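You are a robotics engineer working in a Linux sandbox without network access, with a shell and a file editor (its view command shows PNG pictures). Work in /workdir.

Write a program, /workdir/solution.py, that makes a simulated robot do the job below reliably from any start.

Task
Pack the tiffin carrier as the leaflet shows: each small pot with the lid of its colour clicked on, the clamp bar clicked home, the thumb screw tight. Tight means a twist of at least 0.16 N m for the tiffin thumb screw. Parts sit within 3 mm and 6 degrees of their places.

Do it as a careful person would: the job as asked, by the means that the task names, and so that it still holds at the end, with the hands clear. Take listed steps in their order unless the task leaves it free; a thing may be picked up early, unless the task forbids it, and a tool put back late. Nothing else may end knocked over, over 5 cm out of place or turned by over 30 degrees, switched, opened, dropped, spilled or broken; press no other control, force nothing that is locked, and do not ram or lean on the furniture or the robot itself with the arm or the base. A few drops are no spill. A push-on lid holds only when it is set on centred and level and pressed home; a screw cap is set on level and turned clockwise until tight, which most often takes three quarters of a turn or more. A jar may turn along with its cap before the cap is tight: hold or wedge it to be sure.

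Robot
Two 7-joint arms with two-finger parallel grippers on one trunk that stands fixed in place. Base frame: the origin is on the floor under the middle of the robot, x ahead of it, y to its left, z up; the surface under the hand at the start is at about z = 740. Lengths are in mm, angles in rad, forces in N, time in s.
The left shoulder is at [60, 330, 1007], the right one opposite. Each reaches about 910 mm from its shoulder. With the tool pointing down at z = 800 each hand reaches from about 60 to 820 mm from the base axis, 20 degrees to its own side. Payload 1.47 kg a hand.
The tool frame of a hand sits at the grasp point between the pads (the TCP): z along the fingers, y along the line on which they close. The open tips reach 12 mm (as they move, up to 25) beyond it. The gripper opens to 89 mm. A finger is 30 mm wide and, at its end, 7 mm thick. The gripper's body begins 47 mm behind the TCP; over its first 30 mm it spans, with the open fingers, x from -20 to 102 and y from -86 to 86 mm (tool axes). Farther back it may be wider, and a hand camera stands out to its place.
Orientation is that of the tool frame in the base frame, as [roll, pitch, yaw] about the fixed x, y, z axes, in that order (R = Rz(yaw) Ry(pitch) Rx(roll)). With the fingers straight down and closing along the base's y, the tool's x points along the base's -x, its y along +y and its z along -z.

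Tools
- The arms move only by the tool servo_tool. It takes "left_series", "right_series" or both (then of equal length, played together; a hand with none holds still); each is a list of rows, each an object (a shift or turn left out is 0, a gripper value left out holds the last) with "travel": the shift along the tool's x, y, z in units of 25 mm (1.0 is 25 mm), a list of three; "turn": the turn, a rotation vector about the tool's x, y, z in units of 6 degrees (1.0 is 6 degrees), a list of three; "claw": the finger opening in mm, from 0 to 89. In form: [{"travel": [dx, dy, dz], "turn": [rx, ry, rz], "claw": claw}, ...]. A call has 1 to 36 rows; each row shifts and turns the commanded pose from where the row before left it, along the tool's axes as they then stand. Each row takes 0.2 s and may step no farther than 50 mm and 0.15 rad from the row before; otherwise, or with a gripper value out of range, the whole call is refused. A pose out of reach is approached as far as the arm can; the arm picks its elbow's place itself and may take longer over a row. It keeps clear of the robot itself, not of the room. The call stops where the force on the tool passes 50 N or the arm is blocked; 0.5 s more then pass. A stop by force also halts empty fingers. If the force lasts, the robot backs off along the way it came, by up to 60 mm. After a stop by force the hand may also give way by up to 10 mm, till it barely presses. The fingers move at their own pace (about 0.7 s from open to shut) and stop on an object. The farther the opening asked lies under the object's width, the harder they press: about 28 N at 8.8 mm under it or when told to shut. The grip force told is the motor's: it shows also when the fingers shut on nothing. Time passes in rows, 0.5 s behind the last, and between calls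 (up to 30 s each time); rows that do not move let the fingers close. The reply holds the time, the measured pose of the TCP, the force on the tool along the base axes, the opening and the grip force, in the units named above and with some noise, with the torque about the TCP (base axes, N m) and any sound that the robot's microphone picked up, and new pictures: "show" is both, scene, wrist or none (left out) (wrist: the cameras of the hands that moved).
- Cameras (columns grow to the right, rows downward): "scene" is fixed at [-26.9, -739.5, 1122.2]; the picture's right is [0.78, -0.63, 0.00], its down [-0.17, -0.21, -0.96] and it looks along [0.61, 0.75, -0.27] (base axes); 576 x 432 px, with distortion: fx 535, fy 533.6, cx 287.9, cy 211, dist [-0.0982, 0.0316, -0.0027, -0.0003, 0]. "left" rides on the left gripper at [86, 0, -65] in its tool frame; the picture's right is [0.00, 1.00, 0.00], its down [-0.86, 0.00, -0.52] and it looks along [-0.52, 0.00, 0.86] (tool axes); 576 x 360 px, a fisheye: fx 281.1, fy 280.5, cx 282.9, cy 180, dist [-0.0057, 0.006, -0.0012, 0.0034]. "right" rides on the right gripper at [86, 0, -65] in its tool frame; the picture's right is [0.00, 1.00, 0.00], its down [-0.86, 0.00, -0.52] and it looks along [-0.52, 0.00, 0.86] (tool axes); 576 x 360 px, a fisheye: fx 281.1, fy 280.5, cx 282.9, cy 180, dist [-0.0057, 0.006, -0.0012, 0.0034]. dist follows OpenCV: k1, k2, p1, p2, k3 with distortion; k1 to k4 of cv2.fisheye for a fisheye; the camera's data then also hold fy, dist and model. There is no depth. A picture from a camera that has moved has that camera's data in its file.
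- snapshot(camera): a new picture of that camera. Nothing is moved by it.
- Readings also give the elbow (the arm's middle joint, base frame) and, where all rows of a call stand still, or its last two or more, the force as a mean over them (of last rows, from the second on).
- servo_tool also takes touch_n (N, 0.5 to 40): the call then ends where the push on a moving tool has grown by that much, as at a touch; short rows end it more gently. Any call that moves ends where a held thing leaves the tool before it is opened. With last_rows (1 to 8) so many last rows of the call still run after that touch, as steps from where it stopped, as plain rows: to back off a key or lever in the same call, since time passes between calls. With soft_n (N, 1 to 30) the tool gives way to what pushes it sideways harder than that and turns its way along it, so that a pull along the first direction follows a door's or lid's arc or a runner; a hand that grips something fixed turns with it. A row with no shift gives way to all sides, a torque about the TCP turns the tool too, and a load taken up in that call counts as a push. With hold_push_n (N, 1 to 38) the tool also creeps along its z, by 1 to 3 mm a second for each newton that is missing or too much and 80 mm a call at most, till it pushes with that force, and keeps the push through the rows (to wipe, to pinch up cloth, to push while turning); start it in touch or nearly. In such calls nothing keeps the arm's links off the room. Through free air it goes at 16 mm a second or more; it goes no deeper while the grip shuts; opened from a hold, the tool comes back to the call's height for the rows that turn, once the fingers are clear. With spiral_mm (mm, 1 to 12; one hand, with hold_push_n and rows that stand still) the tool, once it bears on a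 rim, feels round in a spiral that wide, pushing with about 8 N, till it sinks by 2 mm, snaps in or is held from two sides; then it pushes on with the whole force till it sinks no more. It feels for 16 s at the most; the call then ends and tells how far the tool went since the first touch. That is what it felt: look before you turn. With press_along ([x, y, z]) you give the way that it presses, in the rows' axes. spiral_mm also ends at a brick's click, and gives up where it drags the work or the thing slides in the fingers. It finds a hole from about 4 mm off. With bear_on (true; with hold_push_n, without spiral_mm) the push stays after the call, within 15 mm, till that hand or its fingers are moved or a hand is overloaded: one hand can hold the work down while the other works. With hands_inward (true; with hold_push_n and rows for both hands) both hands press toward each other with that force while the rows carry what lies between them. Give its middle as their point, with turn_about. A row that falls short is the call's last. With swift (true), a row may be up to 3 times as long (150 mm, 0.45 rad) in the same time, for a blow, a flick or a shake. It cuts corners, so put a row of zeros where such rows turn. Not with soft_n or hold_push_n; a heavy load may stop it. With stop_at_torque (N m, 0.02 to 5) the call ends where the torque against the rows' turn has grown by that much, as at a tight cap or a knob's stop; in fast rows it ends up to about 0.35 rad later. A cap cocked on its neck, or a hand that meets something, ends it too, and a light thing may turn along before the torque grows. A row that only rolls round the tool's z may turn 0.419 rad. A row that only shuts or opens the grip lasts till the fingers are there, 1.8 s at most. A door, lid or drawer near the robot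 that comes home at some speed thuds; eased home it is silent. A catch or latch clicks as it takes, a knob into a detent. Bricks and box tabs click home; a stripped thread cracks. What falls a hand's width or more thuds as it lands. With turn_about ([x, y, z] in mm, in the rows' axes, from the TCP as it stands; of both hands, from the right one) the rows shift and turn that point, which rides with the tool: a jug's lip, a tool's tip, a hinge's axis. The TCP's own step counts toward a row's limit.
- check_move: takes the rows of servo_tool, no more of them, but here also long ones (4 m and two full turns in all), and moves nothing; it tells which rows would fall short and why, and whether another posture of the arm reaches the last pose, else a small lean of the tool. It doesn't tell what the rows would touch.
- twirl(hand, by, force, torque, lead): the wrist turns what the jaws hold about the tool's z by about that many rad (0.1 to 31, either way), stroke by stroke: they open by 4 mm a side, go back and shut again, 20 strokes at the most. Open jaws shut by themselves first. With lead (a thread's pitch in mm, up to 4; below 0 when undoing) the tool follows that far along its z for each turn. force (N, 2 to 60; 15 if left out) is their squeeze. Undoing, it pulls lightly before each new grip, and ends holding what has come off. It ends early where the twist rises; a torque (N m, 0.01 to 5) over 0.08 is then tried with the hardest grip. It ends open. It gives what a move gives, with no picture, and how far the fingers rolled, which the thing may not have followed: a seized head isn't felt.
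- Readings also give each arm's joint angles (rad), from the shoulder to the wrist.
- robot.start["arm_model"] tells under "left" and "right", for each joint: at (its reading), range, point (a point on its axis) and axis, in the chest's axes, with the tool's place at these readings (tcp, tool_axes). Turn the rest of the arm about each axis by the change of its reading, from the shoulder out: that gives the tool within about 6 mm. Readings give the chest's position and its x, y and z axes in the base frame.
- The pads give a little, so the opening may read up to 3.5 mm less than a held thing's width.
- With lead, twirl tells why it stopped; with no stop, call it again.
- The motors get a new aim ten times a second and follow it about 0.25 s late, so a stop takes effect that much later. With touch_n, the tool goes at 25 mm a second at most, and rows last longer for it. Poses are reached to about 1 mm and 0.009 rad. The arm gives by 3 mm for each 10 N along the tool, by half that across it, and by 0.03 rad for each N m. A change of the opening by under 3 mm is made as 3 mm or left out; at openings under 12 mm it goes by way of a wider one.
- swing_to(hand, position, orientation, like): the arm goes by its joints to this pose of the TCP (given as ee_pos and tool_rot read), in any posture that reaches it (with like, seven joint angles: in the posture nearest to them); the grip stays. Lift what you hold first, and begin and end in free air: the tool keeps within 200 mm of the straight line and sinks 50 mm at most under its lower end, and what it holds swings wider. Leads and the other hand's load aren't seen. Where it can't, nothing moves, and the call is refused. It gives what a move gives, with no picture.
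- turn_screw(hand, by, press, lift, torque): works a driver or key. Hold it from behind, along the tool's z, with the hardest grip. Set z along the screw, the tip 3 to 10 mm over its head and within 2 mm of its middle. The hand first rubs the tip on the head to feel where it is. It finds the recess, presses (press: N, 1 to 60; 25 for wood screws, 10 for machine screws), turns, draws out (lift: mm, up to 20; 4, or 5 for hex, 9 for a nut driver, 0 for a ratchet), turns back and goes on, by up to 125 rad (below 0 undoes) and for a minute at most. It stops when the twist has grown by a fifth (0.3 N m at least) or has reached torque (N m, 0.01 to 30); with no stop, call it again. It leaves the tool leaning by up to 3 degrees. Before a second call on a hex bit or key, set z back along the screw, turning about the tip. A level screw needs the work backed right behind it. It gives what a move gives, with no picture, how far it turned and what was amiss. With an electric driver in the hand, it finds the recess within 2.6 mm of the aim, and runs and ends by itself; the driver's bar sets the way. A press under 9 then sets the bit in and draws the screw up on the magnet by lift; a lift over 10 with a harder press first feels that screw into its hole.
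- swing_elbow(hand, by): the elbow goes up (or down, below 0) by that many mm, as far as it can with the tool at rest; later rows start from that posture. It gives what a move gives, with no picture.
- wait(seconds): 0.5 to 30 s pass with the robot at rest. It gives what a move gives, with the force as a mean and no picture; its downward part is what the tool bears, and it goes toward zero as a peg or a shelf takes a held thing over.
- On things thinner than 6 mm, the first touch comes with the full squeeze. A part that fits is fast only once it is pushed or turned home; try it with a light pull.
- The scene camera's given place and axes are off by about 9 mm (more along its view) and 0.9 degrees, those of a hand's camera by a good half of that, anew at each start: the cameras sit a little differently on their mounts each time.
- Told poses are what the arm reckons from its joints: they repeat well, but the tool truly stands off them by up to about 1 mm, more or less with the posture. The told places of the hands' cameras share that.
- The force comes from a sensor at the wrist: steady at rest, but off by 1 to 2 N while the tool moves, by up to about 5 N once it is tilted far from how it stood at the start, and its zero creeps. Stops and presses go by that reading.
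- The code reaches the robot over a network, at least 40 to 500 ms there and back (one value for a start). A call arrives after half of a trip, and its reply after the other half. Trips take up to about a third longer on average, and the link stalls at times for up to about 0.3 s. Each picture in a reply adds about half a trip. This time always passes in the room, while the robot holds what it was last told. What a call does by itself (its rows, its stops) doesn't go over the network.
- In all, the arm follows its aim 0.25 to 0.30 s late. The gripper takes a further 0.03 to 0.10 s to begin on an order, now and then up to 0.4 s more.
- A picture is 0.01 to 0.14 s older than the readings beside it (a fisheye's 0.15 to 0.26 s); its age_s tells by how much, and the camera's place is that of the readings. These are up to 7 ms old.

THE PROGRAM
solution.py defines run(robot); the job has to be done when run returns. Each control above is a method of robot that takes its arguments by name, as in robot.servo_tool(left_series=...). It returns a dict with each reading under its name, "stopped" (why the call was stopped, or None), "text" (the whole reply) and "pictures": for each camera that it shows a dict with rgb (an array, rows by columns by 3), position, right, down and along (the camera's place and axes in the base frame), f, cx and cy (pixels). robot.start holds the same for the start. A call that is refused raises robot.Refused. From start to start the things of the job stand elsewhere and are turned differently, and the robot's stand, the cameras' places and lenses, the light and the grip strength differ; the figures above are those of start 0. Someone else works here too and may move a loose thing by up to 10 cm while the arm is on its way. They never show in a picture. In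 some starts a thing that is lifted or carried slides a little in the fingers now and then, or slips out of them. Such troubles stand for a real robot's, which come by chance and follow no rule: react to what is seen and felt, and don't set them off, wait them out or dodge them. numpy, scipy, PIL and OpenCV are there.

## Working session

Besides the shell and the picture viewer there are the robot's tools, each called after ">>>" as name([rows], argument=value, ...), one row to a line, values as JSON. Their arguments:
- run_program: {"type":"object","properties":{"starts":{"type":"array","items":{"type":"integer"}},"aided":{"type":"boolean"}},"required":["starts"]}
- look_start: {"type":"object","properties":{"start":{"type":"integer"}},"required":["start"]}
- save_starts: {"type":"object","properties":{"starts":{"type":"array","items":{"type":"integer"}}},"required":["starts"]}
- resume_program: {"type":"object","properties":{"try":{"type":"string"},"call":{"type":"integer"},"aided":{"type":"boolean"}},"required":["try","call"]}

Start 0 reads:
clock: 0.0
left_ee_pos: [358.4, 156.9, 1085.8]
left_tool_rot: [-3.141, 0.0, 3.14]
left_ft_force: [0.0, 0.0, 0.0]
left_torque: [0.0, 0.0, 0.0]
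left_width: 88.8
left_grasp_force: 0.1
left_joint angles: [1.075, -0.503, -0.412, 2.128, -0.195, 1.484, -2.417]
left_elbow: [30.9, 427.0, 1286.9]
right_ee_pos: [362.5, -146.4, 1116.2]
right_tool_rot: [-3.141, 0.0, -3.14]
right_ft_force: [0.0, 0.0, 0.0]
right_torque: [0.0, 0.0, 0.0]
right_width: 88.8
right_grasp_force: 0.1
right_joint angles: [1.075, -0.45, -0.394, 2.005, -0.168, 1.553, -2.424]
right_elbow: [38.0, -413.0, 1292.0]
chest position: [-0.1, 0.1, 1007.0]
chest axes: [[1.0, 0.0, 0.0], [0.0, 1.0, 0.0], [0.0, 0.0, 1.0]]
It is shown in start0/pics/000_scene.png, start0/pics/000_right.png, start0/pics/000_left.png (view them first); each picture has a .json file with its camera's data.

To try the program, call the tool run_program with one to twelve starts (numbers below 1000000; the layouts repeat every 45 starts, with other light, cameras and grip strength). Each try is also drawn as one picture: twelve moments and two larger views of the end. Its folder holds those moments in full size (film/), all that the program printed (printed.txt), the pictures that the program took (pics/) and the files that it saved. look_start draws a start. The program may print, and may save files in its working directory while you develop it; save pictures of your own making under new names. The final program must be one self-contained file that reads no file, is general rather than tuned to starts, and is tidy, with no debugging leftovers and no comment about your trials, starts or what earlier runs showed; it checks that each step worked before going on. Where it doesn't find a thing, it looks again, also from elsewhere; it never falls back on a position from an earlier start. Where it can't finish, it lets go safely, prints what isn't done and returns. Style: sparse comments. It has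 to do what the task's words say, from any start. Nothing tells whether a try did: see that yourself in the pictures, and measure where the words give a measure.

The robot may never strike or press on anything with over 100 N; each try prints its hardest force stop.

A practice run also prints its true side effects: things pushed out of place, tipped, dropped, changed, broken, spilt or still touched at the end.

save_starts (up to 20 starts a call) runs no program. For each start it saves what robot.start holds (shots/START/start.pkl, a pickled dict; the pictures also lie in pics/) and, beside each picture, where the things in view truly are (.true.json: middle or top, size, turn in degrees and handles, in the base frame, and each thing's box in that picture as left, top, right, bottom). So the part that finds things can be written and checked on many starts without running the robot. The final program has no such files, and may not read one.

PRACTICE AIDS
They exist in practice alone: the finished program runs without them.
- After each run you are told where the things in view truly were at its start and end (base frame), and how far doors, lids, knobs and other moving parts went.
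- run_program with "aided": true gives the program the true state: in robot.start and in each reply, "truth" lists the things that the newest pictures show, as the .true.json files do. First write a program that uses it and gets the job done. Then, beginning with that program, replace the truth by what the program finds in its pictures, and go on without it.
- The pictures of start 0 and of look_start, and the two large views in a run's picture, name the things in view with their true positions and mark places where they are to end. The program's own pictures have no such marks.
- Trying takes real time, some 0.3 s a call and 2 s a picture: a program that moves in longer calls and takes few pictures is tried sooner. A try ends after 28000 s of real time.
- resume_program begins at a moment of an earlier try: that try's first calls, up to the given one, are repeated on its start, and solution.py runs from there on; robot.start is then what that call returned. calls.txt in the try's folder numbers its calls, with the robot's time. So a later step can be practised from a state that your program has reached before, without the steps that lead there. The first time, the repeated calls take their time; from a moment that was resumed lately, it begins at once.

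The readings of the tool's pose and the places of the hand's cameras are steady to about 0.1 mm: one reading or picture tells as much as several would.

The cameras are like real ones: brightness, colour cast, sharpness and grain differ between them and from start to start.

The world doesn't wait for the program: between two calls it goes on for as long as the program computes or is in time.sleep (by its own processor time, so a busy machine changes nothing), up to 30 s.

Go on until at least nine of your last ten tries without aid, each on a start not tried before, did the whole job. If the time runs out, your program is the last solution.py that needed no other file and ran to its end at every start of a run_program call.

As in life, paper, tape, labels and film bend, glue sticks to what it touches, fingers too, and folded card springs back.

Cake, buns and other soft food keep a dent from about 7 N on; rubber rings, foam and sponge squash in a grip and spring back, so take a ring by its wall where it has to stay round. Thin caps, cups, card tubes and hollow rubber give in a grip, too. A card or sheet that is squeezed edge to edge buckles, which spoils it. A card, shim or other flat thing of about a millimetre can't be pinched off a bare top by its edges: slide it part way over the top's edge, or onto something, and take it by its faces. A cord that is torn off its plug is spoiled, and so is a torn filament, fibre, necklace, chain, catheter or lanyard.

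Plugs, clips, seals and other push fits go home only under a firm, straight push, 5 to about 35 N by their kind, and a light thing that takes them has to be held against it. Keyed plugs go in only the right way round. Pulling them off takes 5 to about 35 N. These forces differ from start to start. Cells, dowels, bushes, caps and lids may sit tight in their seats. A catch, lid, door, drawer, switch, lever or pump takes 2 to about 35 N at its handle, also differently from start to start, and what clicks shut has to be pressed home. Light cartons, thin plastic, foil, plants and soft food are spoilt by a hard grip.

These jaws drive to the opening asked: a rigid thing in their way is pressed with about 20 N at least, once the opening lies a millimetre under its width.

```bash
cd /workdir; ls -laR . | head -50; cat start0/pics/*.json; nproc; free -g; python3 -c "import cv2, numpy, scipy; print(cv2.__version__, numpy.__version__, scipy.__version__)"
```

```text
.:
total 16
drwxr-xr-x  4 agent agent 4096 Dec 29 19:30 .
drwxr-xr-x 22 root  root  4096 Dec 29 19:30 ..
drwxr-xr-x  2 agent agent 4096 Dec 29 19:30 pics
drwxr-xr-x  3 agent agent 4096 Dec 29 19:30 start0

./pics:
total 8
drwxr-xr-x 2 agent agent 4096 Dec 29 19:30 .
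drwxr-xr-x 4 agent agent 4096 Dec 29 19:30 ..

./start0:
total 12
drwxr-xr-x 3 agent agent 4096 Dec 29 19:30 .
drwxr-xr-x 4 agent agent 4096 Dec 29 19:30 ..
drwxr-xr-x 2 agent agent 4096 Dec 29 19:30 pics

./start0/pics:
total 944
drwxr-xr-x 2 agent agent   4096 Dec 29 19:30 .
drwxr-xr-x 3 agent agent   4096 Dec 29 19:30 ..
-rw-r--r-- 1 agent agent    264 Jan  1  1970 000_left.json
-rw-r--r-- 1 agent agent 315252 Jan  1  1970 000_left.png
-rw-r--r-- 1 agent agent    269 Jan  1  1970 000_right.json
-rw-r--r-- 1 agent agent 274953 Jan  1  1970 000_right.png
-rw-r--r-- 1 agent agent    277 Jan  1  1970 000_scene.json
-rw-r--r-- 1 agent agent 351395 Jan  1  1970 000_scene.png
{"position": [272.7, 155.9, 1150.1], "right": [0.0002, 1.0, 0.0001], "down": [0.856, -0.0003, 0.5171], "along": [0.5171, 0.0, -0.856], "f": 281.1, "cx": 282.9, "cy": 180.0, "fy": 280.5, "dist": [-0.0057, 0.006, -0.0012, 0.0034], "model": "fisheye", "age_s": 0.242}{"position": [276.3, -147.6, 1180.2], "right": [-0.0026, 1.0, 0.0004], "down": [0.8558, 0.002, 0.5172], "along": [0.5172, 0.0017, -0.8558], "f": 281.1, "cx": 282.9, "cy": 180.0, "fy": 280.5, "dist": [-0.0057, 0.006, -0.0012, 0.0034], "model": "fisheye", "age_s": 0.231}{"position": [-26.9, -739.5, 1122.2], "right": [0.7756, -0.6312, 0.0], "down": [-0.1715, -0.2107, -0.9624], "along": [0.6075, 0.7464, -0.2717], "f": 535.0, "cx": 287.9, "cy": 211.0, "fy": 533.6, "dist": [-0.0982, 0.0316, -0.0027, -0.0003, 0], "model": "radial", "age_s": 0.016}2
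               total        used        free      shared  buff/cache   available
Mem:               3           0           3           0           0           3
Swap:              0           0           0
4.12.0 2.3.5 1.16.1
```

View /workdir/start0/pics/000_scene.png

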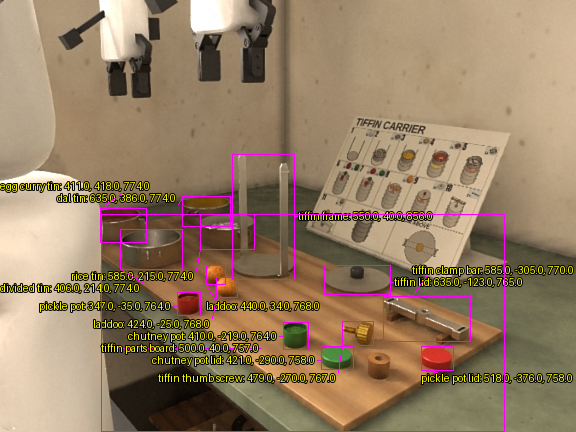

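View /workdir/start0/pics/000_right.png

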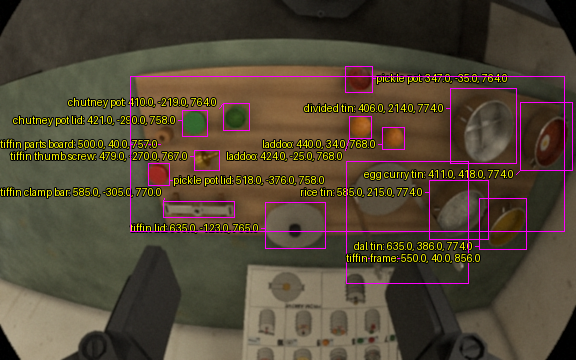

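View /workdir/start0/pics/000_left.png

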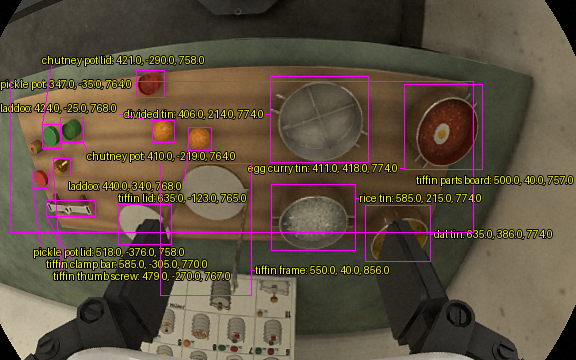

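>>> save_starts(starts=[0,1,2,3,4,5,6,7,8,9,10,11,12,13,14,15,16,17,18,19])

```text
shots/0: start.pkl, pics/000_scene.true.json, pics/000_right.true.json, pics/000_left.true.json
shots/1: start.pkl, pics/000_scene.true.json, pics/000_right.true.json, pics/000_left.true.json
shots/2: start.pkl, pics/000_scene.true.json, pics/000_right.true.json, pics/000_left.true.json
shots/3: start.pkl, pics/000_scene.true.json, pics/000_right.true.json, pics/000_left.true.json
shots/4: start.pkl, pics/000_scene.true.json, pics/000_right.true.json, pics/000_left.true.json
shots/5: start.pkl, pics/000_scene.true.json, pics/000_right.true.json, pics/000_left.true.json
shots/6: start.pkl, pics/000_scene.true.json, pics/000_right.true.json, pics/000_left.true.json
shots/7: start.pkl, pics/000_scene.true.json, pics/000_right.true.json, pics/000_left.true.json
shots/8: start.pkl, pics/000_scene.true.json, pics/000_right.true.json, pics/000_left.true.json
shots/9: start.pkl, pics/000_scene.true.json, pics/000_right.true.json, pics/000_left.true.json
shots/10: start.pkl, pics/000_scene.true.json, pics/000_right.true.json, pics/000_left.true.json
shots/11: start.pkl, pics/000_scene.true.json, pics/000_right.true.json, pics/000_left.true.json
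shots/12: start.pkl, pics/000_scene.true.json, pics/000_right.true.json, pics/000_left.true.json
shots/13: start.pkl, pics/000_scene.true.json, pics/000_right.true.json, pics/000_left.true.json
shots/14: start.pkl, pics/000_scene.true.json, pics/000_right.true.json, pics/000_left.true.json
shots/15: start.pkl, pics/000_scene.true.json, pics/000_right.true.json, pics/000_left.true.json
shots/16: start.pkl, pics/000_scene.true.json, pics/000_right.true.json, pics/000_left.true.json
shots/17: start.pkl, pics/000_scene.true.json, pics/000_right.true.json, pics/000_left.true.json
shots/18: start.pkl, pics/000_scene.true.json, pics/000_right.true.json, pics/000_left.true.json
shots/19: start.pkl, pics/000_scene.true.json, pics/000_right.true.json, pics/000_left.true.json
```

>>> look_start(start=1)

```text
clock: 0.0
left_ee_pos: [426.1, 180.7, 1062.5]
left_tool_rot: [3.142, 0.002, 3.141]
left_ft_force: [0.0, 0.0, 0.0]
left_torque: [0.0, 0.0, 0.0]
left_width: 88.8
left_grasp_force: 0.1
left_joint angles: [1.03, -0.34, -0.541, 2.056, -0.176, 1.382, -2.594]
left_elbow: [55.0, 391.1, 1298.0]
right_ee_pos: [375.1, -112.6, 1104.3]
right_tool_rot: [-3.141, 0.0, -3.14]
right_ft_force: [0.0, 0.0, 0.0]
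right_torque: [0.0, 0.0, 0.0]
right_width: 88.8
right_grasp_force: 0.1
right_joint angles: [0.969, -0.333, -0.297, 1.967, -0.096, 1.494, -2.447]
right_elbow: [45.0, -377.9, 1300.3]
chest position: [-0.0, -0.1, 1007.0]
chest axes: [[1.0, 0.0004, 0.0], [-0.0004, 1.0, 0.0], [0.0, 0.0, 1.0]]
pictures: runs/002_start1/pics/000_scene.png, runs/002_start1/pics/000_right.png, runs/002_start1/pics/000_left.png
```

```bash
cd /workdir; cat shots/0/pics/000_scene.true.json; echo; python3 -c "
import pickle
s=pickle.load(open('shots/0/start.pkl','rb'))
for k,v in s.items():
    if k=='pictures':
        for c,p in v.items(): print(c,{a:(b if a!='rgb' else b.shape) for a,b in p.items()})
    else: print(k,v)
"
```

```text
{"time_s": 0.0, "things": [{"name": "rice tin", "centre": [585.0, 215.0, 774.0], "size": [142.0, 118.0, 45.0], "yaw": -90.0, "tilt": 0, "foot_top_z": [752.0, 797.0], "box": [200, 214, 254, 249]}, {"name": "dal tin", "centre": [635.0, 386.0, 774.0], "size": [142.0, 118.0, 45.0], "yaw": -151.0, "tilt": 0, "foot_top_z": [752.0, 797.0], "box": [182, 196, 230, 226]}, {"name": "egg curry tin", "centre": [411.0, 418.0, 774.0], "size": [142.0, 118.0, 45.0], "yaw": -32.0, "tilt": 0, "foot_top_z": [752.0, 797.0], "box": [100, 208, 146, 242]}, {"name": "divided tin", "centre": [406.0, 214.0, 774.0], "size": [142.0, 118.0, 45.0], "yaw": -113.0, "tilt": 0, "foot_top_z": [752.0, 797.0], "box": [120, 229, 182, 269]}, {"name": "chutney pot", "centre": [410.0, -219.0, 764.0], "size": [34.0, 34.0, 24.0], "yaw": 156.0, "tilt": 0, "foot_top_z": [752.0, 776.0], "box": [283, 322, 308, 349]}, {"name": "laddoo", "centre": [440.0, 34.0, 768.0], "size": [34.0, 34.0, 32.0], "yaw": 16.0, "tilt": 0, "foot_top_z": [752.0, 784.0], "box": [206, 265, 225, 284]}, {"name": "pickle pot", "centre": [347.0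, -35.0, 764.0], "size": [34.0, 34.0, 24.0], "yaw": 147.0, "tilt": 0, "foot_top_z": [752.0, 776.0], "box": [177, 292, 200, 315]}, {"name": "laddoo", "centre": [424.0, -25.0, 768.0], "size": [34.0, 34.0, 32.0], "yaw": -116.0, "tilt": 0, "foot_top_z": [752.0, 784.0], "box": [216, 277, 237, 297]}, {"name": "tiffin lid", "centre": [635.0, -123.0, 765.0], "size": [117.0, 117.0, 26.0], "yaw": 107.0, "tilt": 0, "foot_top_z": [752.0, 778.0], "box": [324, 265, 390, 294]}, {"name": "chutney pot lid", "centre": [421.0, -290.0, 758.0], "size": [40.0, 40.0, 12.0], "yaw": 146.0, "tilt": 0, "foot_top_z": [752.0, 763.0], "box": [321, 346, 353, 369]}, {"name": "pickle pot lid", "centre": [518.0, -376.0, 758.0], "size": [40.0, 40.0, 12.0], "yaw": -26.0, "tilt": 0, "foot_top_z": [752.0, 763.0], "box": [421, 346, 453, 370]}, {"name": "tiffin clamp bar", "centre": [585.0, -305.0, 770.0], "size": [137.0, 24.0, 16.0], "yaw": -90.0, "tilt": 0, "foot_top_z": [762.0, 778.0], "box": [383, 296, 470, 341]}, {"name": "tiffin thumb screw", "centre": [479.0, -270.0, 767.0], "size": [30.0, 30.0, 38.0], "yaw": 112.0, "tilt": 90, "foot_top_z": [752.0, 782.0], "box": [342, 321, 373, 345]}, {"name": "tiffin frame", "centre": [550.0, 40.0, 856.0], "size": [135.0, 116.0, 209.0], "yaw": -90.0, "tilt": 0, "foot_top_z": [752.0, 961.0], "box": [232, 154, 294, 279]}, {"name": "tiffin parts board", "centre": [500.0, 40.0, 757.0], "size": [860.0, 330.0, 34.0], "yaw": -90.0, "tilt": 0, "foot_top_z": [740.0, 774.0], "box": [101, 214, 504, 431]}]}
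stopped None
text clock: 0.0
left_ee_pos: [358.4, 156.9, 1085.8]
left_tool_rot: [-3.141, 0.0, 3.14]
left_ft_force: [0.0, 0.0, 0.0]
left_torque: [0.0, 0.0, 0.0]
left_width: 88.8
left_grasp_force: 0.1
left_joint angles: [1.075, -0.503, -0.412, 2.128, -0.195, 1.484, -2.417]
left_elbow: [30.9, 427.0, 1286.9]
right_ee_pos: [362.5, -146.4, 1116.2]
right_tool_rot: [-3.141, 0.0, -3.14]
right_ft_force: [0.0, 0.0, 0.0]
right_torque: [0.0, 0.0, 0.0]
right_width: 88.8
right_grasp_force: 0.1
right_joint angles: [1.075, -0.45, -0.394, 2.005, -0.168, 1.553, -2.424]
right_elbow: [38.0, -413.0, 1292.0]
chest position: [-0.1, 0.1, 1007.0]
chest axes: [[1.0, 0.0, 0.0], [0.0, 1.0, 0.0], [0.0, 0.0, 1.0]]
clock 0.0
left_ee_pos [358.4, 156.9, 1085.8]
left_tool_rot [-3.141, 0.0, 3.14]
left_ft_force [0.0, 0.0, 0.0]
left_torque [0.0, 0.0, 0.0]
left_width 88.8
left_grasp_force 0.1
left_joint angles [1.075, -0.503, -0.412, 2.128, -0.195, 1.484, -2.417]
left_elbow [30.9, 427.0, 1286.9]
right_ee_pos [362.5, -146.4, 1116.2]
right_tool_rot [-3.141, 0.0, -3.14]
right_ft_force [0.0, 0.0, 0.0]
right_torque [0.0, 0.0, 0.0]
right_width 88.8
right_grasp_force 0.1
right_joint angles [1.075, -0.45, -0.394, 2.005, -0.168, 1.553, -2.424]
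right_elbow [38.0, -413.0, 1292.0]
chest position [-0.1, 0.1, 1007.0]
chest axes [[1.0, 0.0, 0.0], [0.0, 1.0, 0.0], [0.0, 0.0, 1.0]]
scene {'position': array([ -26.9, -739.5, 1122.2]), 'right': array([ 0.7756, -0.6312,  0.    ]), 'down': array([-0.1715, -0.2107, -0.9624]), 'along': array([ 0.6075,  0.7464, -0.2717]), 'f': 535.0, 'cx': 287.9, 'cy': 211.0, 'fy': 533.6, 'dist': array([-0.0982,  0.0316, -0.0027, -0.0003,  0.    ]), 'model': 'radial', 'age_s': 0.016, 'rgb': (432, 576, 3)}
right {'position': array([ 276.3, -147.6, 1180.2]), 'right': array([-2.6e-03,  1.0e+00,  4.0e-04]), 'down': array([0.8558, 0.002 , 0.5172]), 'along': array([ 0.5172,  0.0017, -0.8558]), 'f': 281.1, 'cx': 282.9, 'cy': 180.0, 'fy': 280.5, 'dist': array([-0.0057,  0.006 , -0.0012,  0.0034]), 'model': 'fisheye', 'age_s': 0.231, 'rgb': (360, 576, 3)}
left {'position': array([ 272.7,  155.9, 1150.1]), 'right': array([2.e-04, 1.e+00, 1.e-04]), 'down': array([ 8.560e-01, -3.000e-04,  5.171e-01]), 'along': array([ 0.5171,  0.    , -0.856 ]), 'f': 281.1, 'cx': 282.9, 'cy': 180.0, 'fy': 280.5, 'dist': array([-0.0057,  0.006 , -0.0012,  0.0034]), 'model': 'fisheye', 'age_s': 0.242, 'rgb': (360, 576, 3)}
arm_model {'left': {'at': [1.07512, -0.50283, -0.4126, 2.12738, -0.19565, 1.48301, -2.41658], 'range': [[-3.05433, 3.05433], [-2.02458, 2.05949], [-3.05433, 3.05433], [-0.05236, 3.15905], [-3.05433, 3.05433], [-1.65806, 3.10669], [-3.05433, 3.05433]], 'point': [[60.0, 330.0, 0.0], [60.0, 330.0, 0.0], [-7.2, 454.2, 256.7], [31.4, 427.2, 279.9], [301.4, 207.4, 325.5], [301.4, 207.4, 325.5], [358.3, 156.9, 228.5]], 'axis': [[0.0, 0.0, -1.0], [0.8797, 0.4756, 0.0], [0.2292, -0.424, -0.8762], [0.6388, 0.7447, -0.1932], [-0.7447, 0.6616, 0.088], [0.6642, 0.7476, 0.0005], [-0.0001, -0.0005, 1.0]], 'slides': [False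, False, False, False, False, False, False], 'tcp': [358.3, 157.0, 78.7], 'tool_axes': [[-1.0, 0.0015, -0.0001], [0.0015, 1.0, 0.0005], [0.0001, 0.0005, -1.0]]}, 'right': {'at': [1.07477, -0.4496, -0.39462, 2.00626, -0.16773, 1.55404, -2.42444], 'range': [[-3.05433, 3.05433], [-2.02458, 2.05949], [-3.05433, 3.05433], [-0.05236, 3.15905], [-3.05433, 3.05433], [-1.65806, 3.10669], [-3.05433, 3.05433]], 'point': [[60.0, -330.0, 0.0], [60.0, -330.0, 0.0], [-0.6, -442.0, 263.9], [37.9, -413.2, 284.9], [305.1, -196.7, 355.8], [305.1, -196.7, 355.8], [362.4, -146.6, 258.9]], 'axis': [[0.0, 0.0, 1.0], [-0.8795, 0.476, 0.0], [-0.2068, -0.3822, 0.9006], [-0.6471, 0.7439, 0.1671], [0.7526, 0.6583, -0.0161], [-0.6583, 0.7527, 0.0002], [0.0004, 0.0006, -1.0]], 'slides': [False, False, False, False, False, False, False], 'tcp': [362.4, -146.5, 109.1], 'tool_axes': [[-1.0, -0.0014, -0.0004], [-0.0014, 1.0, 0.0006], [0.0004, 0.0006, -1.0]]}}
```

View /workdir/runs/002_start1/pics/000_scene.png

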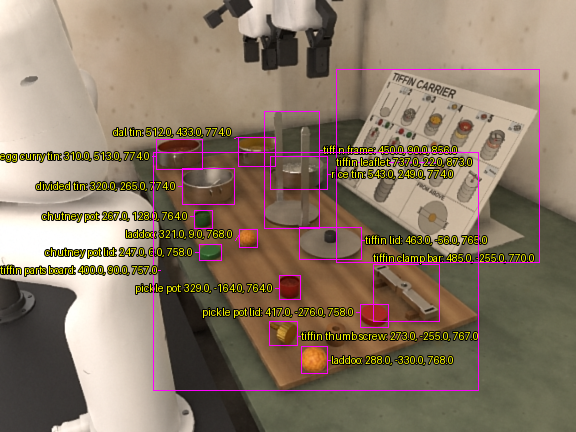

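```bash
cd /workdir; mkdir -p dev; cat > dev/tab.py <<'E'
import json,glob,sys
for s in range(int(sys.argv[1]),int(sys.argv[2])):
    d={}
    for c in ['scene','left','right']:
        for t in json.load(open(f'shots/{s}/pics/000_{c}.true.json'))['things']:
            d[(t['name'],tuple(t['centre']))]=t
    print('--',s)
    for k in sorted(d):
        t=d[k]; print('  ',t['name'],t['centre'],t['size'],t['yaw'],t['tilt'],t['foot_top_z'],{a:b for a,b in t.items() if a not in('name','centre','size','yaw','tilt','foot_top_z','box')})
E
python3 dev/tab.py 0 6
python3 -c "
from PIL import Image
import pickle
for j in range(2):
  im=Image.new('RGB',(576*3,432*3))
  for i in range(9):
    s=pickle.load(open(f'shots/{i+9*j}/start.pkl','rb'))
    p=s['pictures']['scene'] if 'pictures' in s else s['scene']
    im.paste(Image.fromarray(p['rgb']),(576*(i%3),432*(i//3)))
  im.save(f'dev/sheet{j}.png')
"
```

```text
-- 0
   chutney pot [410.0, -219.0, 764.0] [34.0, 34.0, 24.0] 156.0 0 [752.0, 776.0] {}
   chutney pot lid [421.0, -290.0, 758.0] [40.0, 40.0, 12.0] 146.0 0 [752.0, 763.0] {}
   dal tin [635.0, 386.0, 774.0] [142.0, 118.0, 45.0] -151.0 0 [752.0, 797.0] {}
   divided tin [406.0, 214.0, 774.0] [142.0, 118.0, 45.0] -113.0 0 [752.0, 797.0] {}
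   egg curry tin [411.0, 418.0, 774.0] [142.0, 118.0, 45.0] -32.0 0 [752.0, 797.0] {}
   laddoo [424.0, -25.0, 768.0] [34.0, 34.0, 32.0] -116.0 0 [752.0, 784.0] {}
   laddoo [440.0, 34.0, 768.0] [34.0, 34.0, 32.0] 16.0 0 [752.0, 784.0] {}
   pickle pot [347.0, -35.0, 764.0] [34.0, 34.0, 24.0] 147.0 0 [752.0, 776.0] {}
   pickle pot lid [518.0, -376.0, 758.0] [40.0, 40.0, 12.0] -26.0 0 [752.0, 763.0] {}
   rice tin [585.0, 215.0, 774.0] [142.0, 118.0, 45.0] -90.0 0 [752.0, 797.0] {}
   tiffin clamp bar [585.0, -305.0, 770.0] [137.0, 24.0, 16.0] -90.0 0 [762.0, 778.0] {}
   tiffin frame [550.0, 40.0, 856.0] [135.0, 116.0, 209.0] -90.0 0 [752.0, 961.0] {}
   tiffin lid [635.0, -123.0, 765.0] [117.0, 117.0, 26.0] 107.0 0 [752.0, 778.0] {}
   tiffin parts board [500.0, 40.0, 757.0] [860.0, 330.0, 34.0] -90.0 0 [740.0, 774.0] {}
   tiffin thumb screw [479.0, -270.0, 767.0] [30.0, 30.0, 38.0] 112.0 90 [752.0, 782.0] {}
-- 1
   chutney pot [267.0, 128.0, 764.0] [34.0, 34.0, 24.0] 131.0 0 [752.0, 776.0] {}
   chutney pot lid [247.0, 6.0, 758.0] [40.0, 40.0, 12.0] 12.0 0 [752.0, 763.0] {}
   dal tin [512.0, 433.0, 774.0] [142.0, 118.0, 45.0] -154.0 0 [752.0, 797.0] {}
   divided tin [320.0, 265.0, 774.0] [142.0, 118.0, 45.0] -90.0 0 [752.0, 797.0] {}
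   egg curry tin [310.0, 513.0, 774.0] [142.0, 118.0, 45.0] -103.0 0 [752.0, 797.0] {}
   laddoo [288.0, -330.0, 768.0] [34.0, 34.0, 32.0] 47.0 0 [752.0, 784.0] {}
   laddoo [321.0, 9.0, 768.0] [34.0, 34.0, 32.0] 168.0 0 [752.0, 784.0] {}
   pickle pot [329.0, -164.0, 764.0] [34.0, 34.0, 24.0] -161.0 0 [752.0, 776.0] {}
   pickle pot lid [417.0, -276.0, 758.0] [40.0, 40.0, 12.0] -28.0 0 [752.0, 763.0] {}
   rice tin [543.0, 249.0, 774.0] [142.0, 118.0, 45.0] 177.0 0 [752.0, 797.0] {}
   tiffin clamp bar [485.0, -255.0, 770.0] [137.0, 24.0, 16.0] -90.0 0 [762.0, 778.0] {}
   tiffin frame [450.0, 90.0, 856.0] [135.0, 116.0, 209.0] -90.0 0 [752.0, 961.0] {}
   tiffin leaflet [737.0, 22.0, 873.0] [420.0, 193.0, 265.0] -89.0 0 [740.0, 1005.0] {}
   tiffin lid [463.0, -56.0, 765.0] [117.0, 117.0, 26.0] 86.0 0 [752.0, 778.0] {}
   tiffin parts board [400.0, 90.0, 757.0] [860.0, 330.0, 34.0] -90.0 0 [740.0, 774.0] {}
   tiffin thumb screw [273.0, -255.0, 767.0] [30.0, 30.0, 38.0] 116.0 90 [752.0, 782.0] {}
-- 2
   chutney pot [263.0, 151.0, 764.0] [34.0, 34.0, 24.0] 77.0 0 [752.0, 776.0] {}
   chutney pot lid [375.0, 12.0, 758.0] [40.0, 40.0, 12.0] -106.0 0 [752.0, 763.0] {}
   dal tin [540.0, 512.0, 774.0] [142.0, 118.0, 45.0] -52.0 0 [752.0, 797.0] {}
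   divided tin [320.0, 315.0, 774.0] [142.0, 118.0, 45.0] -90.0 0 [752.0, 797.0] {}
   egg curry tin [329.0, 509.0, 774.0] [142.0, 118.0, 45.0] -104.0 0 [752.0, 797.0] {}
   laddoo [279.0, -231.0, 768.0] [34.0, 34.0, 32.0] 27.0 0 [752.0, 784.0] {}
   laddoo [439.0, -234.0, 768.0] [34.0, 34.0, 32.0] 10.0 0 [752.0, 784.0] {}
   pickle pot [388.0, -117.0, 764.0] [34.0, 34.0, 24.0] 96.0 0 [752.0, 776.0] {}
   pickle pot lid [351.0, 156.0, 758.0] [40.0, 40.0, 12.0] 30.0 0 [752.0, 763.0] {}
   rice tin [496.0, 314.0, 774.0] [142.0, 118.0, 45.0] 171.0 0 [752.0, 797.0] {}
   tiffin clamp bar [485.0, -205.0, 770.0] [137.0, 24.0, 16.0] -90.0 0 [762.0, 778.0] {}
   tiffin frame [450.0, 140.0, 856.0] [135.0, 116.0, 209.0] -90.0 0 [752.0, 961.0] {}
   tiffin leaflet [780.0, 62.0, 873.0] [420.0, 193.0, 265.0] -105.0 0 [740.0, 1005.0] {}
   tiffin lid [485.0, -40.0, 765.0] [117.0, 117.0, 26.0] -90.0 0 [752.0, 778.0] {}
   tiffin parts board [400.0, 140.0, 757.0] [860.0, 330.0, 34.0] -90.0 0 [740.0, 774.0] {}
   tiffin thumb screw [249.0, 63.0, 767.0] [30.0, 30.0, 38.0] 108.0 90 [752.0, 782.0] {}
-- 3
   chutney pot [405.0, -317.0, 764.0] [34.0, 34.0, 24.0] 18.0 0 [752.0, 776.0] {}
   chutney pot lid [267.0, -285.0, 758.0] [40.0, 40.0, 12.0] -168.0 0 [752.0, 763.0] {}
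   dal tin [500.0, 449.0, 774.0] [142.0, 118.0, 45.0] -70.0 0 [752.0, 797.0] {}
   divided tin [296.0, 277.0, 774.0] [142.0, 118.0, 45.0] -13.0 0 [752.0, 797.0] {}
   egg curry tin [320.0, 440.0, 774.0] [142.0, 118.0, 45.0] -90.0 0 [752.0, 797.0] {}
   laddoo [239.0, -39.0, 768.0] [34.0, 34.0, 32.0] 81.0 0 [752.0, 784.0] {}
   laddoo [290.0, -407.0, 758.0] [34.0, 34.0, 32.0] 101.0 45 [729.0, 786.0] {}
   pickle pot [257.0, -160.0, 764.0] [34.0, 34.0, 24.0] -76.0 0 [752.0, 776.0] {}
   pickle pot lid [400.0, -200.0, 758.0] [40.0, 40.0, 12.0] 121.0 0 [752.0, 763.0] {}
   rice tin [557.0, 250.0, 774.0] [142.0, 118.0, 45.0] 79.0 0 [752.0, 797.0] {}
   tiffin clamp bar [485.0, -255.0, 770.0] [137.0, 24.0, 16.0] -90.0 0 [762.0, 778.0] {}
   tiffin frame [450.0, 90.0, 856.0] [135.0, 116.0, 209.0] -90.0 0 [752.0, 961.0] {}
   tiffin lid [474.0, -59.0, 765.0] [117.0, 117.0, 26.0] 83.0 0 [752.0, 778.0] {}
   tiffin parts board [400.0, 90.0, 757.0] [860.0, 330.0, 34.0] -90.0 0 [740.0, 774.0] {}
   tiffin thumb screw [320.0, -403.0, 754.0] [30.0, 30.0, 38.0] 48.0 90 [736.0, 773.0] {}
-- 4
   chutney pot [353.0, 147.0, 764.0] [34.0, 34.0, 24.0] -76.0 0 [752.0, 776.0] {}
   chutney pot lid [391.0, -320.0, 758.0] [40.0, 40.0, 12.0] -177.0 0 [752.0, 763.0] {}
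   dal tin [646.0, 423.0, 774.0] [142.0, 118.0, 45.0] 12.0 0 [752.0, 797.0] {}
   divided tin [420.0, 265.0, 774.0] [142.0, 118.0, 45.0] -90.0 0 [752.0, 797.0] {}
   egg curry tin [469.0, 506.0, 774.0] [142.0, 118.0, 45.0] -76.0 0 [752.0, 797.0] {}
   laddoo [345.0, -70.0, 768.0] [34.0, 34.0, 32.0] -101.0 0 [752.0, 784.0] {}
   laddoo [532.0, -282.0, 768.0] [34.0, 34.0, 32.0] -94.0 0 [752.0, 784.0] {}
   pickle pot [416.0, 109.0, 764.0] [34.0, 34.0, 24.0] 42.0 0 [752.0, 776.0] {}
   pickle pot lid [491.0, -112.0, 758.0] [40.0, 40.0, 12.0] -120.0 0 [752.0, 763.0] {}
   rice tin [589.0, 241.0, 774.0] [142.0, 118.0, 45.0] 171.0 0 [752.0, 797.0] {}
   tiffin clamp bar [585.0, -255.0, 770.0] [137.0, 24.0, 16.0] -90.0 0 [762.0, 778.0] {}
   tiffin frame [550.0, 90.0, 856.0] [135.0, 116.0, 209.0] -90.0 0 [752.0, 961.0] {}
   tiffin lid [660.0, -91.0, 765.0] [117.0, 117.0, 26.0] 116.0 0 [752.0, 778.0] {}
   tiffin parts board [500.0, 90.0, 757.0] [860.0, 330.0, 34.0] -90.0 0 [740.0, 774.0] {}
   tiffin thumb screw [411.0, -61.0, 767.0] [30.0, 30.0, 38.0] 127.0 90 [752.0, 782.0] {}
-- 5
   chutney pot [378.0, -64.0, 764.0] [34.0, 34.0, 24.0] 123.0 0 [752.0, 776.0] {}
   chutney pot lid [333.0, 111.0, 758.0] [40.0, 40.0, 12.0] 171.0 0 [752.0, 763.0] {}
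   dal tin [552.0, 432.0, 774.0] [142.0, 118.0, 45.0] -95.0 0 [752.0, 797.0] {}
   divided tin [321.0, 242.0, 774.0] [142.0, 118.0, 45.0] 89.0 0 [752.0, 797.0] {}
   egg curry tin [405.0, 516.0, 774.0] [142.0, 118.0, 45.0] 97.0 0 [752.0, 797.0] {}
   laddoo [322.0, -245.0, 768.0] [34.0, 34.0, 32.0] -24.0 0 [752.0, 784.0] {}
   laddoo [441.0, -259.0, 768.0] [34.0, 34.0, 32.0] -140.0 0 [752.0, 784.0] {}
   pickle pot [421.0, -200.0, 764.0] [34.0, 34.0, 24.0] 151.0 0 [752.0, 776.0] {}
   pickle pot lid [384.0, 6.0, 758.0] [40.0, 40.0, 12.0] -81.0 0 [752.0, 763.0] {}
   rice tin [568.0, 250.0, 774.0] [142.0, 118.0, 45.0] 17.0 0 [752.0, 797.0] {}
   tiffin clamp bar [535.0, -255.0, 770.0] [137.0, 24.0, 16.0] -90.0 0 [762.0, 778.0] {}
   tiffin frame [500.0, 90.0, 856.0] [135.0, 116.0, 209.0] -90.0 0 [752.0, 961.0] {}
   tiffin lid [612.0, -82.0, 765.0] [117.0, 117.0, 26.0] -131.0 0 [752.0, 778.0] {}
   tiffin parts board [450.0, 90.0, 757.0] [860.0, 330.0, 34.0] -90.0 0 [740.0, 774.0] {}
   tiffin thumb screw [304.0, -297.0, 767.0] [30.0, 30.0, 38.0] 8.0 90 [752.0, 782.0] {}
```

View /workdir/dev/sheet0.png

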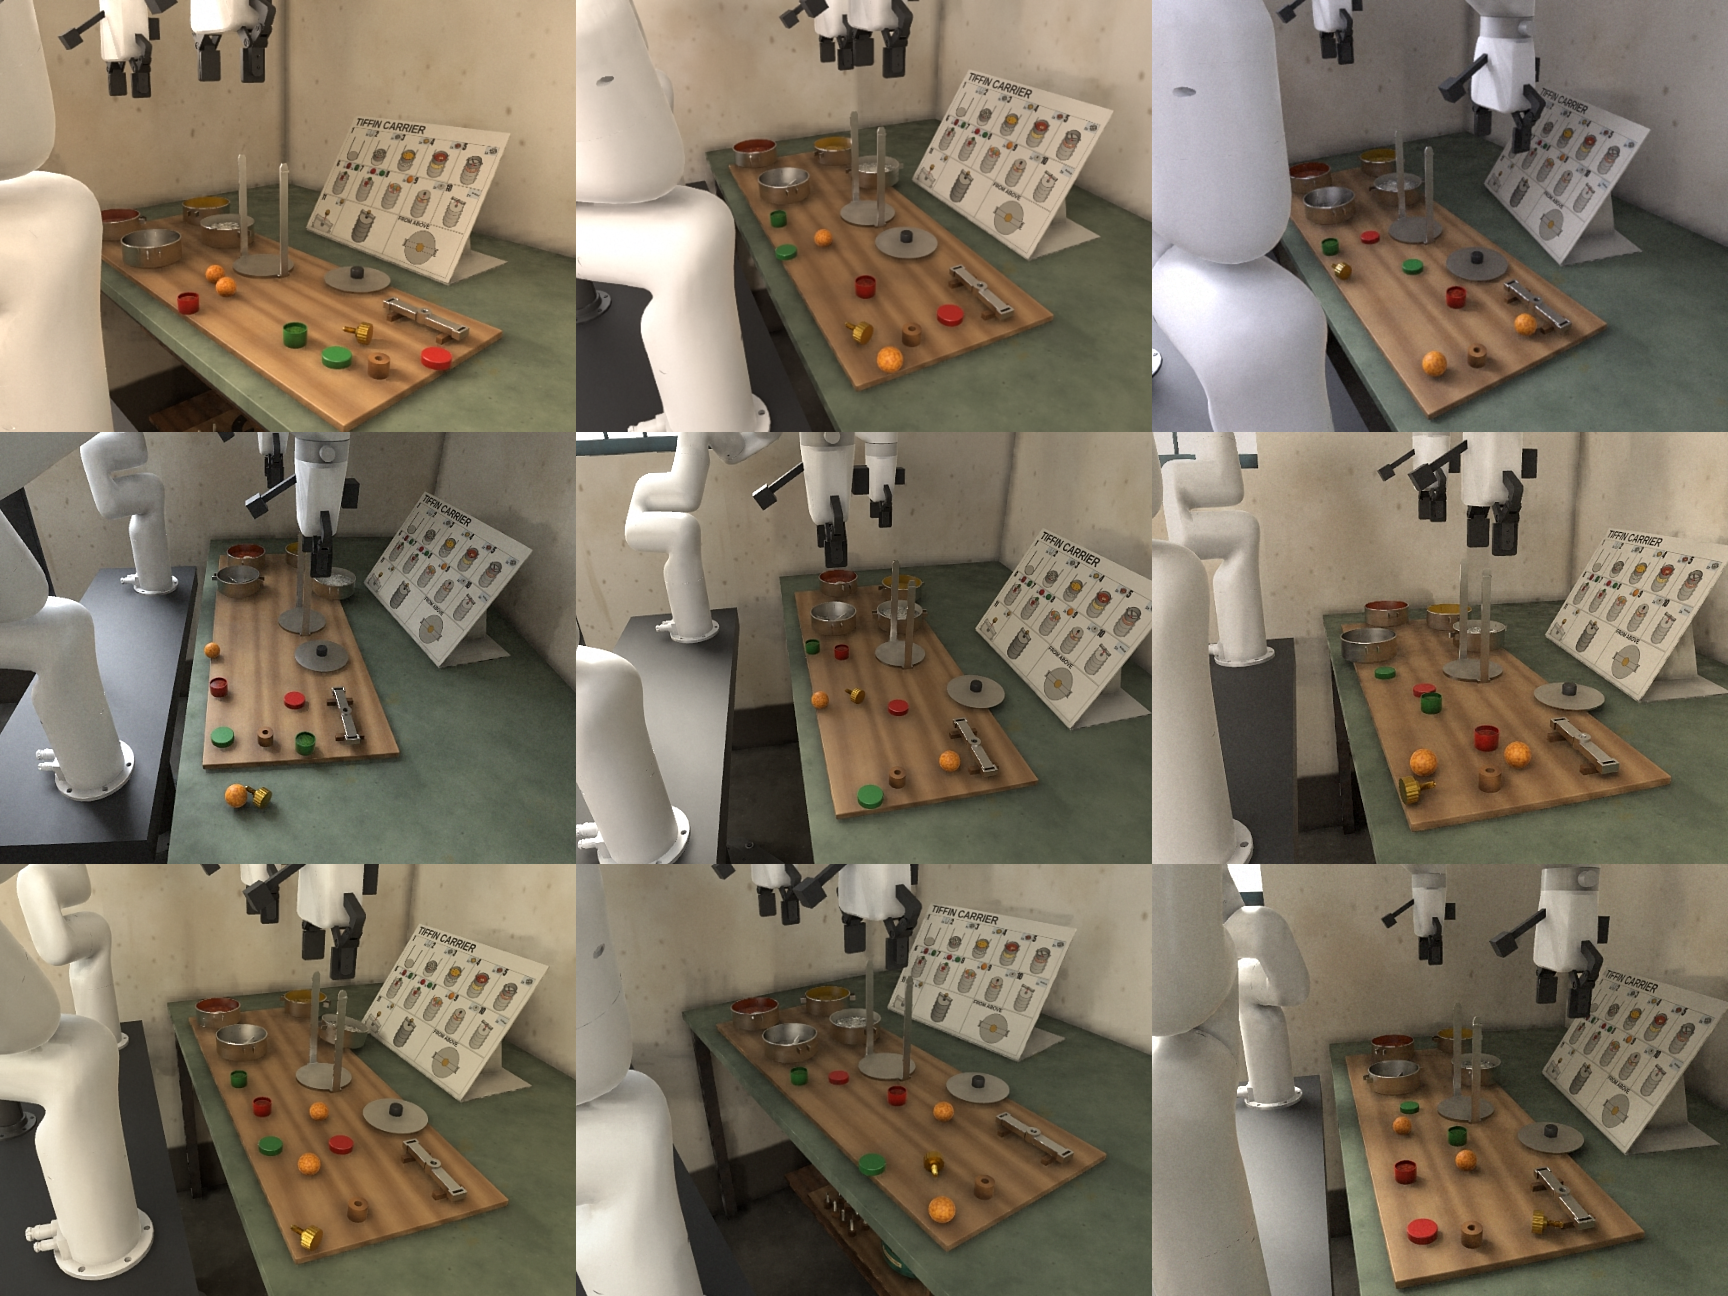

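```bash
cd /workdir; cat > dev/base.py <<'E'
import numpy as np, cv2, time
from scipy.spatial.transform import Rotation as Rot

DOWN = np.diag([-1.0, 1.0, -1.0])
def rz(a): return Rot.from_euler('z', a).as_matrix()
def ry(a): return Rot.from_euler('y', a).as_matrix()
def rx(a): return Rot.from_euler('x', a).as_matrix()
rad = np.radians

class Bot:
    def __init__(s, robot):
        s.r = robot; s.last = robot.start
    def pose(s, h):
        return np.array(s.last[h+'_ee_pos'], float), Rot.from_euler('xyz', s.last[h+'_tool_rot']).as_matrix()
    def rows(s, p0, R0, p1, R1, step=40., turn=0.13, claw=None):
        rv = Rot.from_matrix(R0.T @ R1).as_rotvec()
        n = int(max(1, np.ceil(np.linalg.norm(p1-p0)/step), np.ceil(np.linalg.norm(rv)/turn)))
        out = []; R = R0
        dR = Rot.from_rotvec(rv/n).as_matrix()
        for i in range(n):
            row = {'travel': list(map(float, R.T @ (p1-p0)/n/25)), 'turn': list(map(float, rv/n/rad(6)))}
            if claw is not None: row['claw'] = float(claw)
            out.append(row); R = R @ dR
        return out
    def call(s, h, rows, **kw):
        for i in range(0, len(rows), 36):
            s.last = s.r.servo_tool(**{h+'_series': rows[i:i+36]}, **kw)
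            if s.last['stopped']:
                print('stopped', s.last['stopped']); break
        return s.last
    def go(s, h, p, R=None, step=40., claw=None, **kw):
        p0, R0 = s.pose(h)
        R = R0 if R is None else R
        return s.call(h, s.rows(p0, R0, np.array(p, float), R, step, claw=claw), **kw)
    def claw(s, h, w):
        return s.call(h, [{'claw': float(w)}])
    def snap(s, c):
        r = s.r.snapshot(camera=c)
        return r
    def camto(s, h, cam, R, **kw):
        return s.go(h, np.array(cam) - R @ np.array([86, 0, -65.]), R, **kw)
E
cat dev/base.py > solution.py; cat >> solution.py <<'E'
def run(robot):
    b = Bot(robot)
    R = ry(-rad(25)) @ DOWN
    b.go('left', [350, 350, 1100])
    b.camto('right', [520, 22, 1080], R)
    r = b.snap('right'); print(r['text']); print(list(r.keys()))
    for z, x in [(1020, 620), (950, 580)]:
        for y in [-110, -30, 50, 130]:
            if z < 1000 and y > 0: continue
            r = b.camto('right', [x, y, z], R); print(r['text'])
            b.snap('right')
        b.camto('right', [x, y, 1080], R)
        b.camto('right', [x, -110, 1080], R)
E
```

```text
(no output)
```

>>> run_program(starts=[1], aided=true)

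```text
start 1: the program ran to its end; ended at 24 s after 19 calls; force stops 0; side effects: none; picture: runs/003_start1/film.png
truly, at the start (base frame, mm): rice tin middle [543.0, 249.0, 774.0], turned 177.0 degrees; dal tin middle [512.0, 433.0, 774.0], turned -154.0 degrees; egg curry tin middle [310.0, 513.0, 774.0], turned -103.0 degrees; divided tin middle [320.0, 265.0, 774.0], turned -90.0 degrees; chutney pot middle [267.0, 128.0, 764.0], turned 131.0 degrees; laddoo middle [288.0, -330.0, 768.0], turned 47.0 degrees; pickle pot middle [329.0, -164.0, 764.0], turned -161.0 degrees; laddoo middle [321.0, 9.0, 768.0], turned 168.0 degrees; tiffin lid middle [463.0, -56.0, 765.0], turned 86.0 degrees; chutney pot lid middle [247.0, 6.0, 758.0], turned 12.0 degrees; pickle pot lid middle [417.0, -276.0, 758.0], turned -28.0 degrees; tiffin clamp bar middle [485.0, -255.0, 770.0], turned -90.0 degrees; tiffin thumb screw middle [273.0, -255.0, 767.0], turned 116.0 degrees; tiffin frame middle [450.0, 90.0, 856.0], turned -90.0 degrees; tiffin parts board middle [400.0, 90.0, 757.0], turned -90.0 degrees; tiffin leaflet middle [737.0, 22.0, 873.0], turned -89.0 degrees
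truly, at the end (base frame, mm): rice tin middle [543.0, 249.0, 774.0], turned 177.0 degrees; dal tin middle [512.0, 433.0, 774.0], turned -154.0 degrees; egg curry tin middle [310.0, 513.0, 774.0], turned -103.0 degrees; divided tin middle [320.0, 265.0, 774.0], turned -90.0 degrees; chutney pot middle [267.0, 128.0, 764.0], turned 131.0 degrees; laddoo middle [288.0, -330.0, 768.0], turned 47.0 degrees; pickle pot middle [329.0, -164.0, 764.0], turned -161.0 degrees; laddoo middle [321.0, 9.0, 768.0], turned 168.0 degrees; tiffin lid middle [463.0, -56.0, 765.0], turned 86.0 degrees; chutney pot lid middle [247.0, 6.0, 758.0], turned 12.0 degrees; pickle pot lid middle [417.0, -276.0, 758.0], turned -28.0 degrees; tiffin clamp bar middle [485.0, -255.0, 770.0], turned -90.0 degrees; tiffin thumb screw middle [273.0, -255.0, 767.0], turned 116.0 degrees; tiffin leaflet middle [737.0, 22.0, 873.0], turned -89.0 degrees; tiffin frame middle [450.0, 90.0, 856.0], turned -90.0 degrees; tiffin parts board middle [400.0, 90.0, 757.0], turned -90.0 degrees
]
chest position: [-0.0, -0.1, 1007.0]
chest axes: [[1.0, 0.0, 0.0], [0.0, 1.0, 0.0], [0.0, 0.0, 1.0]]
clock: 11.4
left_ee_pos: [350.7, 349.1, 1100.2]
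left_tool_rot: [3.14, 0.002, 3.141]
left_ft_force: [-0.1, -0.2, 0.0]
left_torque: [0.03, -0.02, 0.0]
left_width: 88.8
left_grasp_force: 0.1
left_joint angles: [0.822, -0.792, -0.541, 2.19, -0.377, 1.658, -2.752]
left_elbow: [-40.9, 477.8, 1245.0]
right_ee_pos: [724.5, 78.6, 997.0]
right_tool_rot: [-3.141, 0.44, -3.14]
right_ft_force: [-0.1, -0.1, 0.0]
right_torque: [0.02, -0.01, 0.01]
right_width: 88.8
right_grasp_force: 0.1
right_joint angles: [0.686, 1.11, -0.304, 0.4, 0.031, 1.278, -2.548]
right_elbow: [290.0, -162.1, 1093.0]
right hand out of reach, approached as far as the arm can: row 1 (row 1: the arm is stretched; short by 12.0 mm and 0.0 rad)
right joints allow a turn about the tool's z of: [5.585, -0.524]
chest position: [-0.0, -0.1, 1007.0]
chest axes: [[1.0, 0.0, 0.0], [0.0, 1.0, 0.0001], [0.0, -0.0001, 1.0]]
clock: 18.1
left_ee_pos: [350.8, 348.9, 1100.3]
left_tool_rot: [3.14, 0.002, 3.141]
left_ft_force: [-0.1, -0.6, -0.7]
left_torque: [0.08, -0.02, 0.0]
left_width: 88.8
left_grasp_force: 0.0
left_joint angles: [0.822, -0.791, -0.541, 2.19, -0.377, 1.658, -2.752]
left_elbow: [-40.0, 478.0, 1245.0]
right_ee_pos: [685.5, -111.3, 928.5]
right_tool_rot: [3.14, 0.433, -3.141]
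right_ft_force: [-0.4, 0.0, 0.6]
right_torque: [0.01, -0.01, 0.01]
right_width: 88.8
right_grasp_force: 0.0
right_joint angles: [0.586, 0.436, -0.25, 1.742, -0.091, 0.571, -2.697]
right_elbow: [208.9, -247.0, 1251.0]
right joints allow a turn about the tool's z of: [6.283, -0.524]
chest position: [-0.0, -0.1, 1007.0]
chest axes: [[1.0, 0.0, 0.0], [0.0, 1.0, 0.0], [0.0, 0.0, 1.0]]
clock: 19.4
left_ee_pos: [350.8, 349.1, 1100.3]
left_tool_rot: [3.14, 0.002, 3.141]
left_ft_force: [-0.2, -0.2, -0.6]
left_torque: [0.03, -0.03, 0.0]
left_width: 88.8
left_grasp_force: 0.1
left_joint angles: [0.822, -0.791, -0.541, 2.19, -0.377, 1.658, -2.752]
left_elbow: [-41.0, 478.0, 1244.7]
right_ee_pos: [685.8, -29.6, 926.8]
right_tool_rot: [-3.133, 0.436, 3.139]
right_ft_force: [-0.5, -0.1, 0.3]
right_torque: [0.01, -0.05, 0.01]
right_width: 88.8
right_grasp_force: 0.1
right_joint angles: [0.717, 0.562, -0.278, 1.553, -0.113, 0.667, -2.555]
right_elbow: [218.8, -210.0, 1228.2]
right joints allow a turn about the tool's z of: [6.283, -0.698]
chest position: [0.1, -0.1, 1007.0]
chest axes: [[1.0, 0.0, -0.0001], [0.0, 1.0, 0.0], [0.0001, 0.0, 1.0]]
```

```bash
cd /workdir; ls runs/003_start1 runs/003_start1/pics; cat runs/003_start1/calls.txt; head -40 runs/003_start1/printed.txt; cat > dev/sheet.py <<'E'
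import sys
from PIL import Image
out=sys.argv[1]; cols=int(sys.argv[2]); sc=float(sys.argv[3]); fs=[f for f in sys.argv[4:] if f!='rot']
ims=[Image.open(f).convert('RGB') for f in fs]
if 'rot' in sys.argv: ims=[i.rotate(180) for i in ims]
ims=[i.resize((int(i.width*sc),int(i.height*sc)),Image.LANCZOS) for i in ims]
w=max(i.width for i in ims);h=max(i.height for i in ims)
o=Image.new('RGB',(w*cols,h*((len(ims)+cols-1)//cols)))
for k,i in enumerate(ims): o.paste(i,(w*(k%cols),h*(k//cols)))
o.save(out)
E
python3 dev/sheet.py dev/a.png 3 1 rot $(ls runs/003_start1/pics/*right.png | tail -7)
```

```text
runs/003_start1:
calls.txt
film
film.png
pics
printed.txt
solution.py

runs/003_start1/pics:
000_left.json
000_left.png
000_right.json
000_right.png
000_scene.json
000_scene.png
003_right.json
003_right.png
006_right.json
006_right.png
008_right.json
008_right.png
010_right.json
010_right.png
012_right.json
012_right.png
017_right.json
017_right.png
020_right.json
020_right.png
1 2.4 s servo_tool
2 4.7 s servo_tool
3 4.8 s snapshot
4 6.6 s servo_tool
5 6.7 s snapshot
6 8.8 s servo_tool
7 8.9 s snapshot
8 10.2 s servo_tool
9 10.3 s snapshot
10 11.4 s servo_tool
11 11.5 s snapshot
12 13.2 s servo_tool
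13 15.8 s servo_tool
14 18.1 s servo_tool
15 18.2 s snapshot
16 19.4 s servo_tool
17 19.6 s snapshot
18 21.5 s servo_tool
19 23.6 s servo_tool
taken
['stopped', 'text', 'taken', 'truth', 'pictures']
clock: 6.6
left_ee_pos: [350.9, 348.8, 1100.2]
left_tool_rot: [3.14, 0.002, 3.141]
left_ft_force: [-0.4, -0.1, -0.4]
left_torque: [0.01, -0.06, 0.0]
left_width: 88.8
left_grasp_force: 0.2
left_joint angles: [0.822, -0.791, -0.541, 2.19, -0.377, 1.658, -2.752]
left_elbow: [-40.1, 477.9, 1244.8]
right_ee_pos: [725.4, -110.1, 996.7]
right_tool_rot: [3.136, 0.438, 3.14]
right_ft_force: [-0.3, -0.2, 0.4]
right_torque: [0.02, -0.01, 0.02]
right_width: 88.8
right_grasp_force: 0.1
right_joint angles: [0.6, 0.51, -0.319, 1.445, 0.016, 0.792, -2.798]
right_elbow: [223.1, -238.1, 1238.0]
right joints allow a turn about the tool's z of: [6.283, -0.349]
chest position: [0.1, -0.2, 1007.0]
chest axes: [[1.0, -0.0001, 0.0], [0.0001, 1.0, 0.0001], [0.0, -0.0001, 1.0]]
clock: 8.8
left_ee_pos: [350.8, 348.9, 1100.3]
left_tool_rot: [3.14, 0.002, 3.141]
left_ft_force: [-0.2, 0.0, 0.1]
left_torque: [0.0, -0.02, 0.0]
left_width: 88.8
left_grasp_force: 0.0
left_joint angles: [0.822, -0.791, -0.541, 2.19, -0.377, 1.658, -2.752]
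left_elbow: [-40.1, 477.9, 1244.8]
right_ee_pos: [725.7, -31.2, 997.7]
right_tool_rot: [-3.138, 0.435, -3.142]
right_ft_force: [-0.4, -0.2, 0.3]
right_torque: [0.03, -0.02, 0.02]
right_width: 88.8
right_grasp_force: 0.0
right_joint angles: [0.693, 0.654, -0.335, 1.215, 0.012, 0.908, -2.684]
right_elbow: [238.9, -203.9, 1208.9]
right joints allow a turn about the tool's z of: [6.109, -0.524]
```

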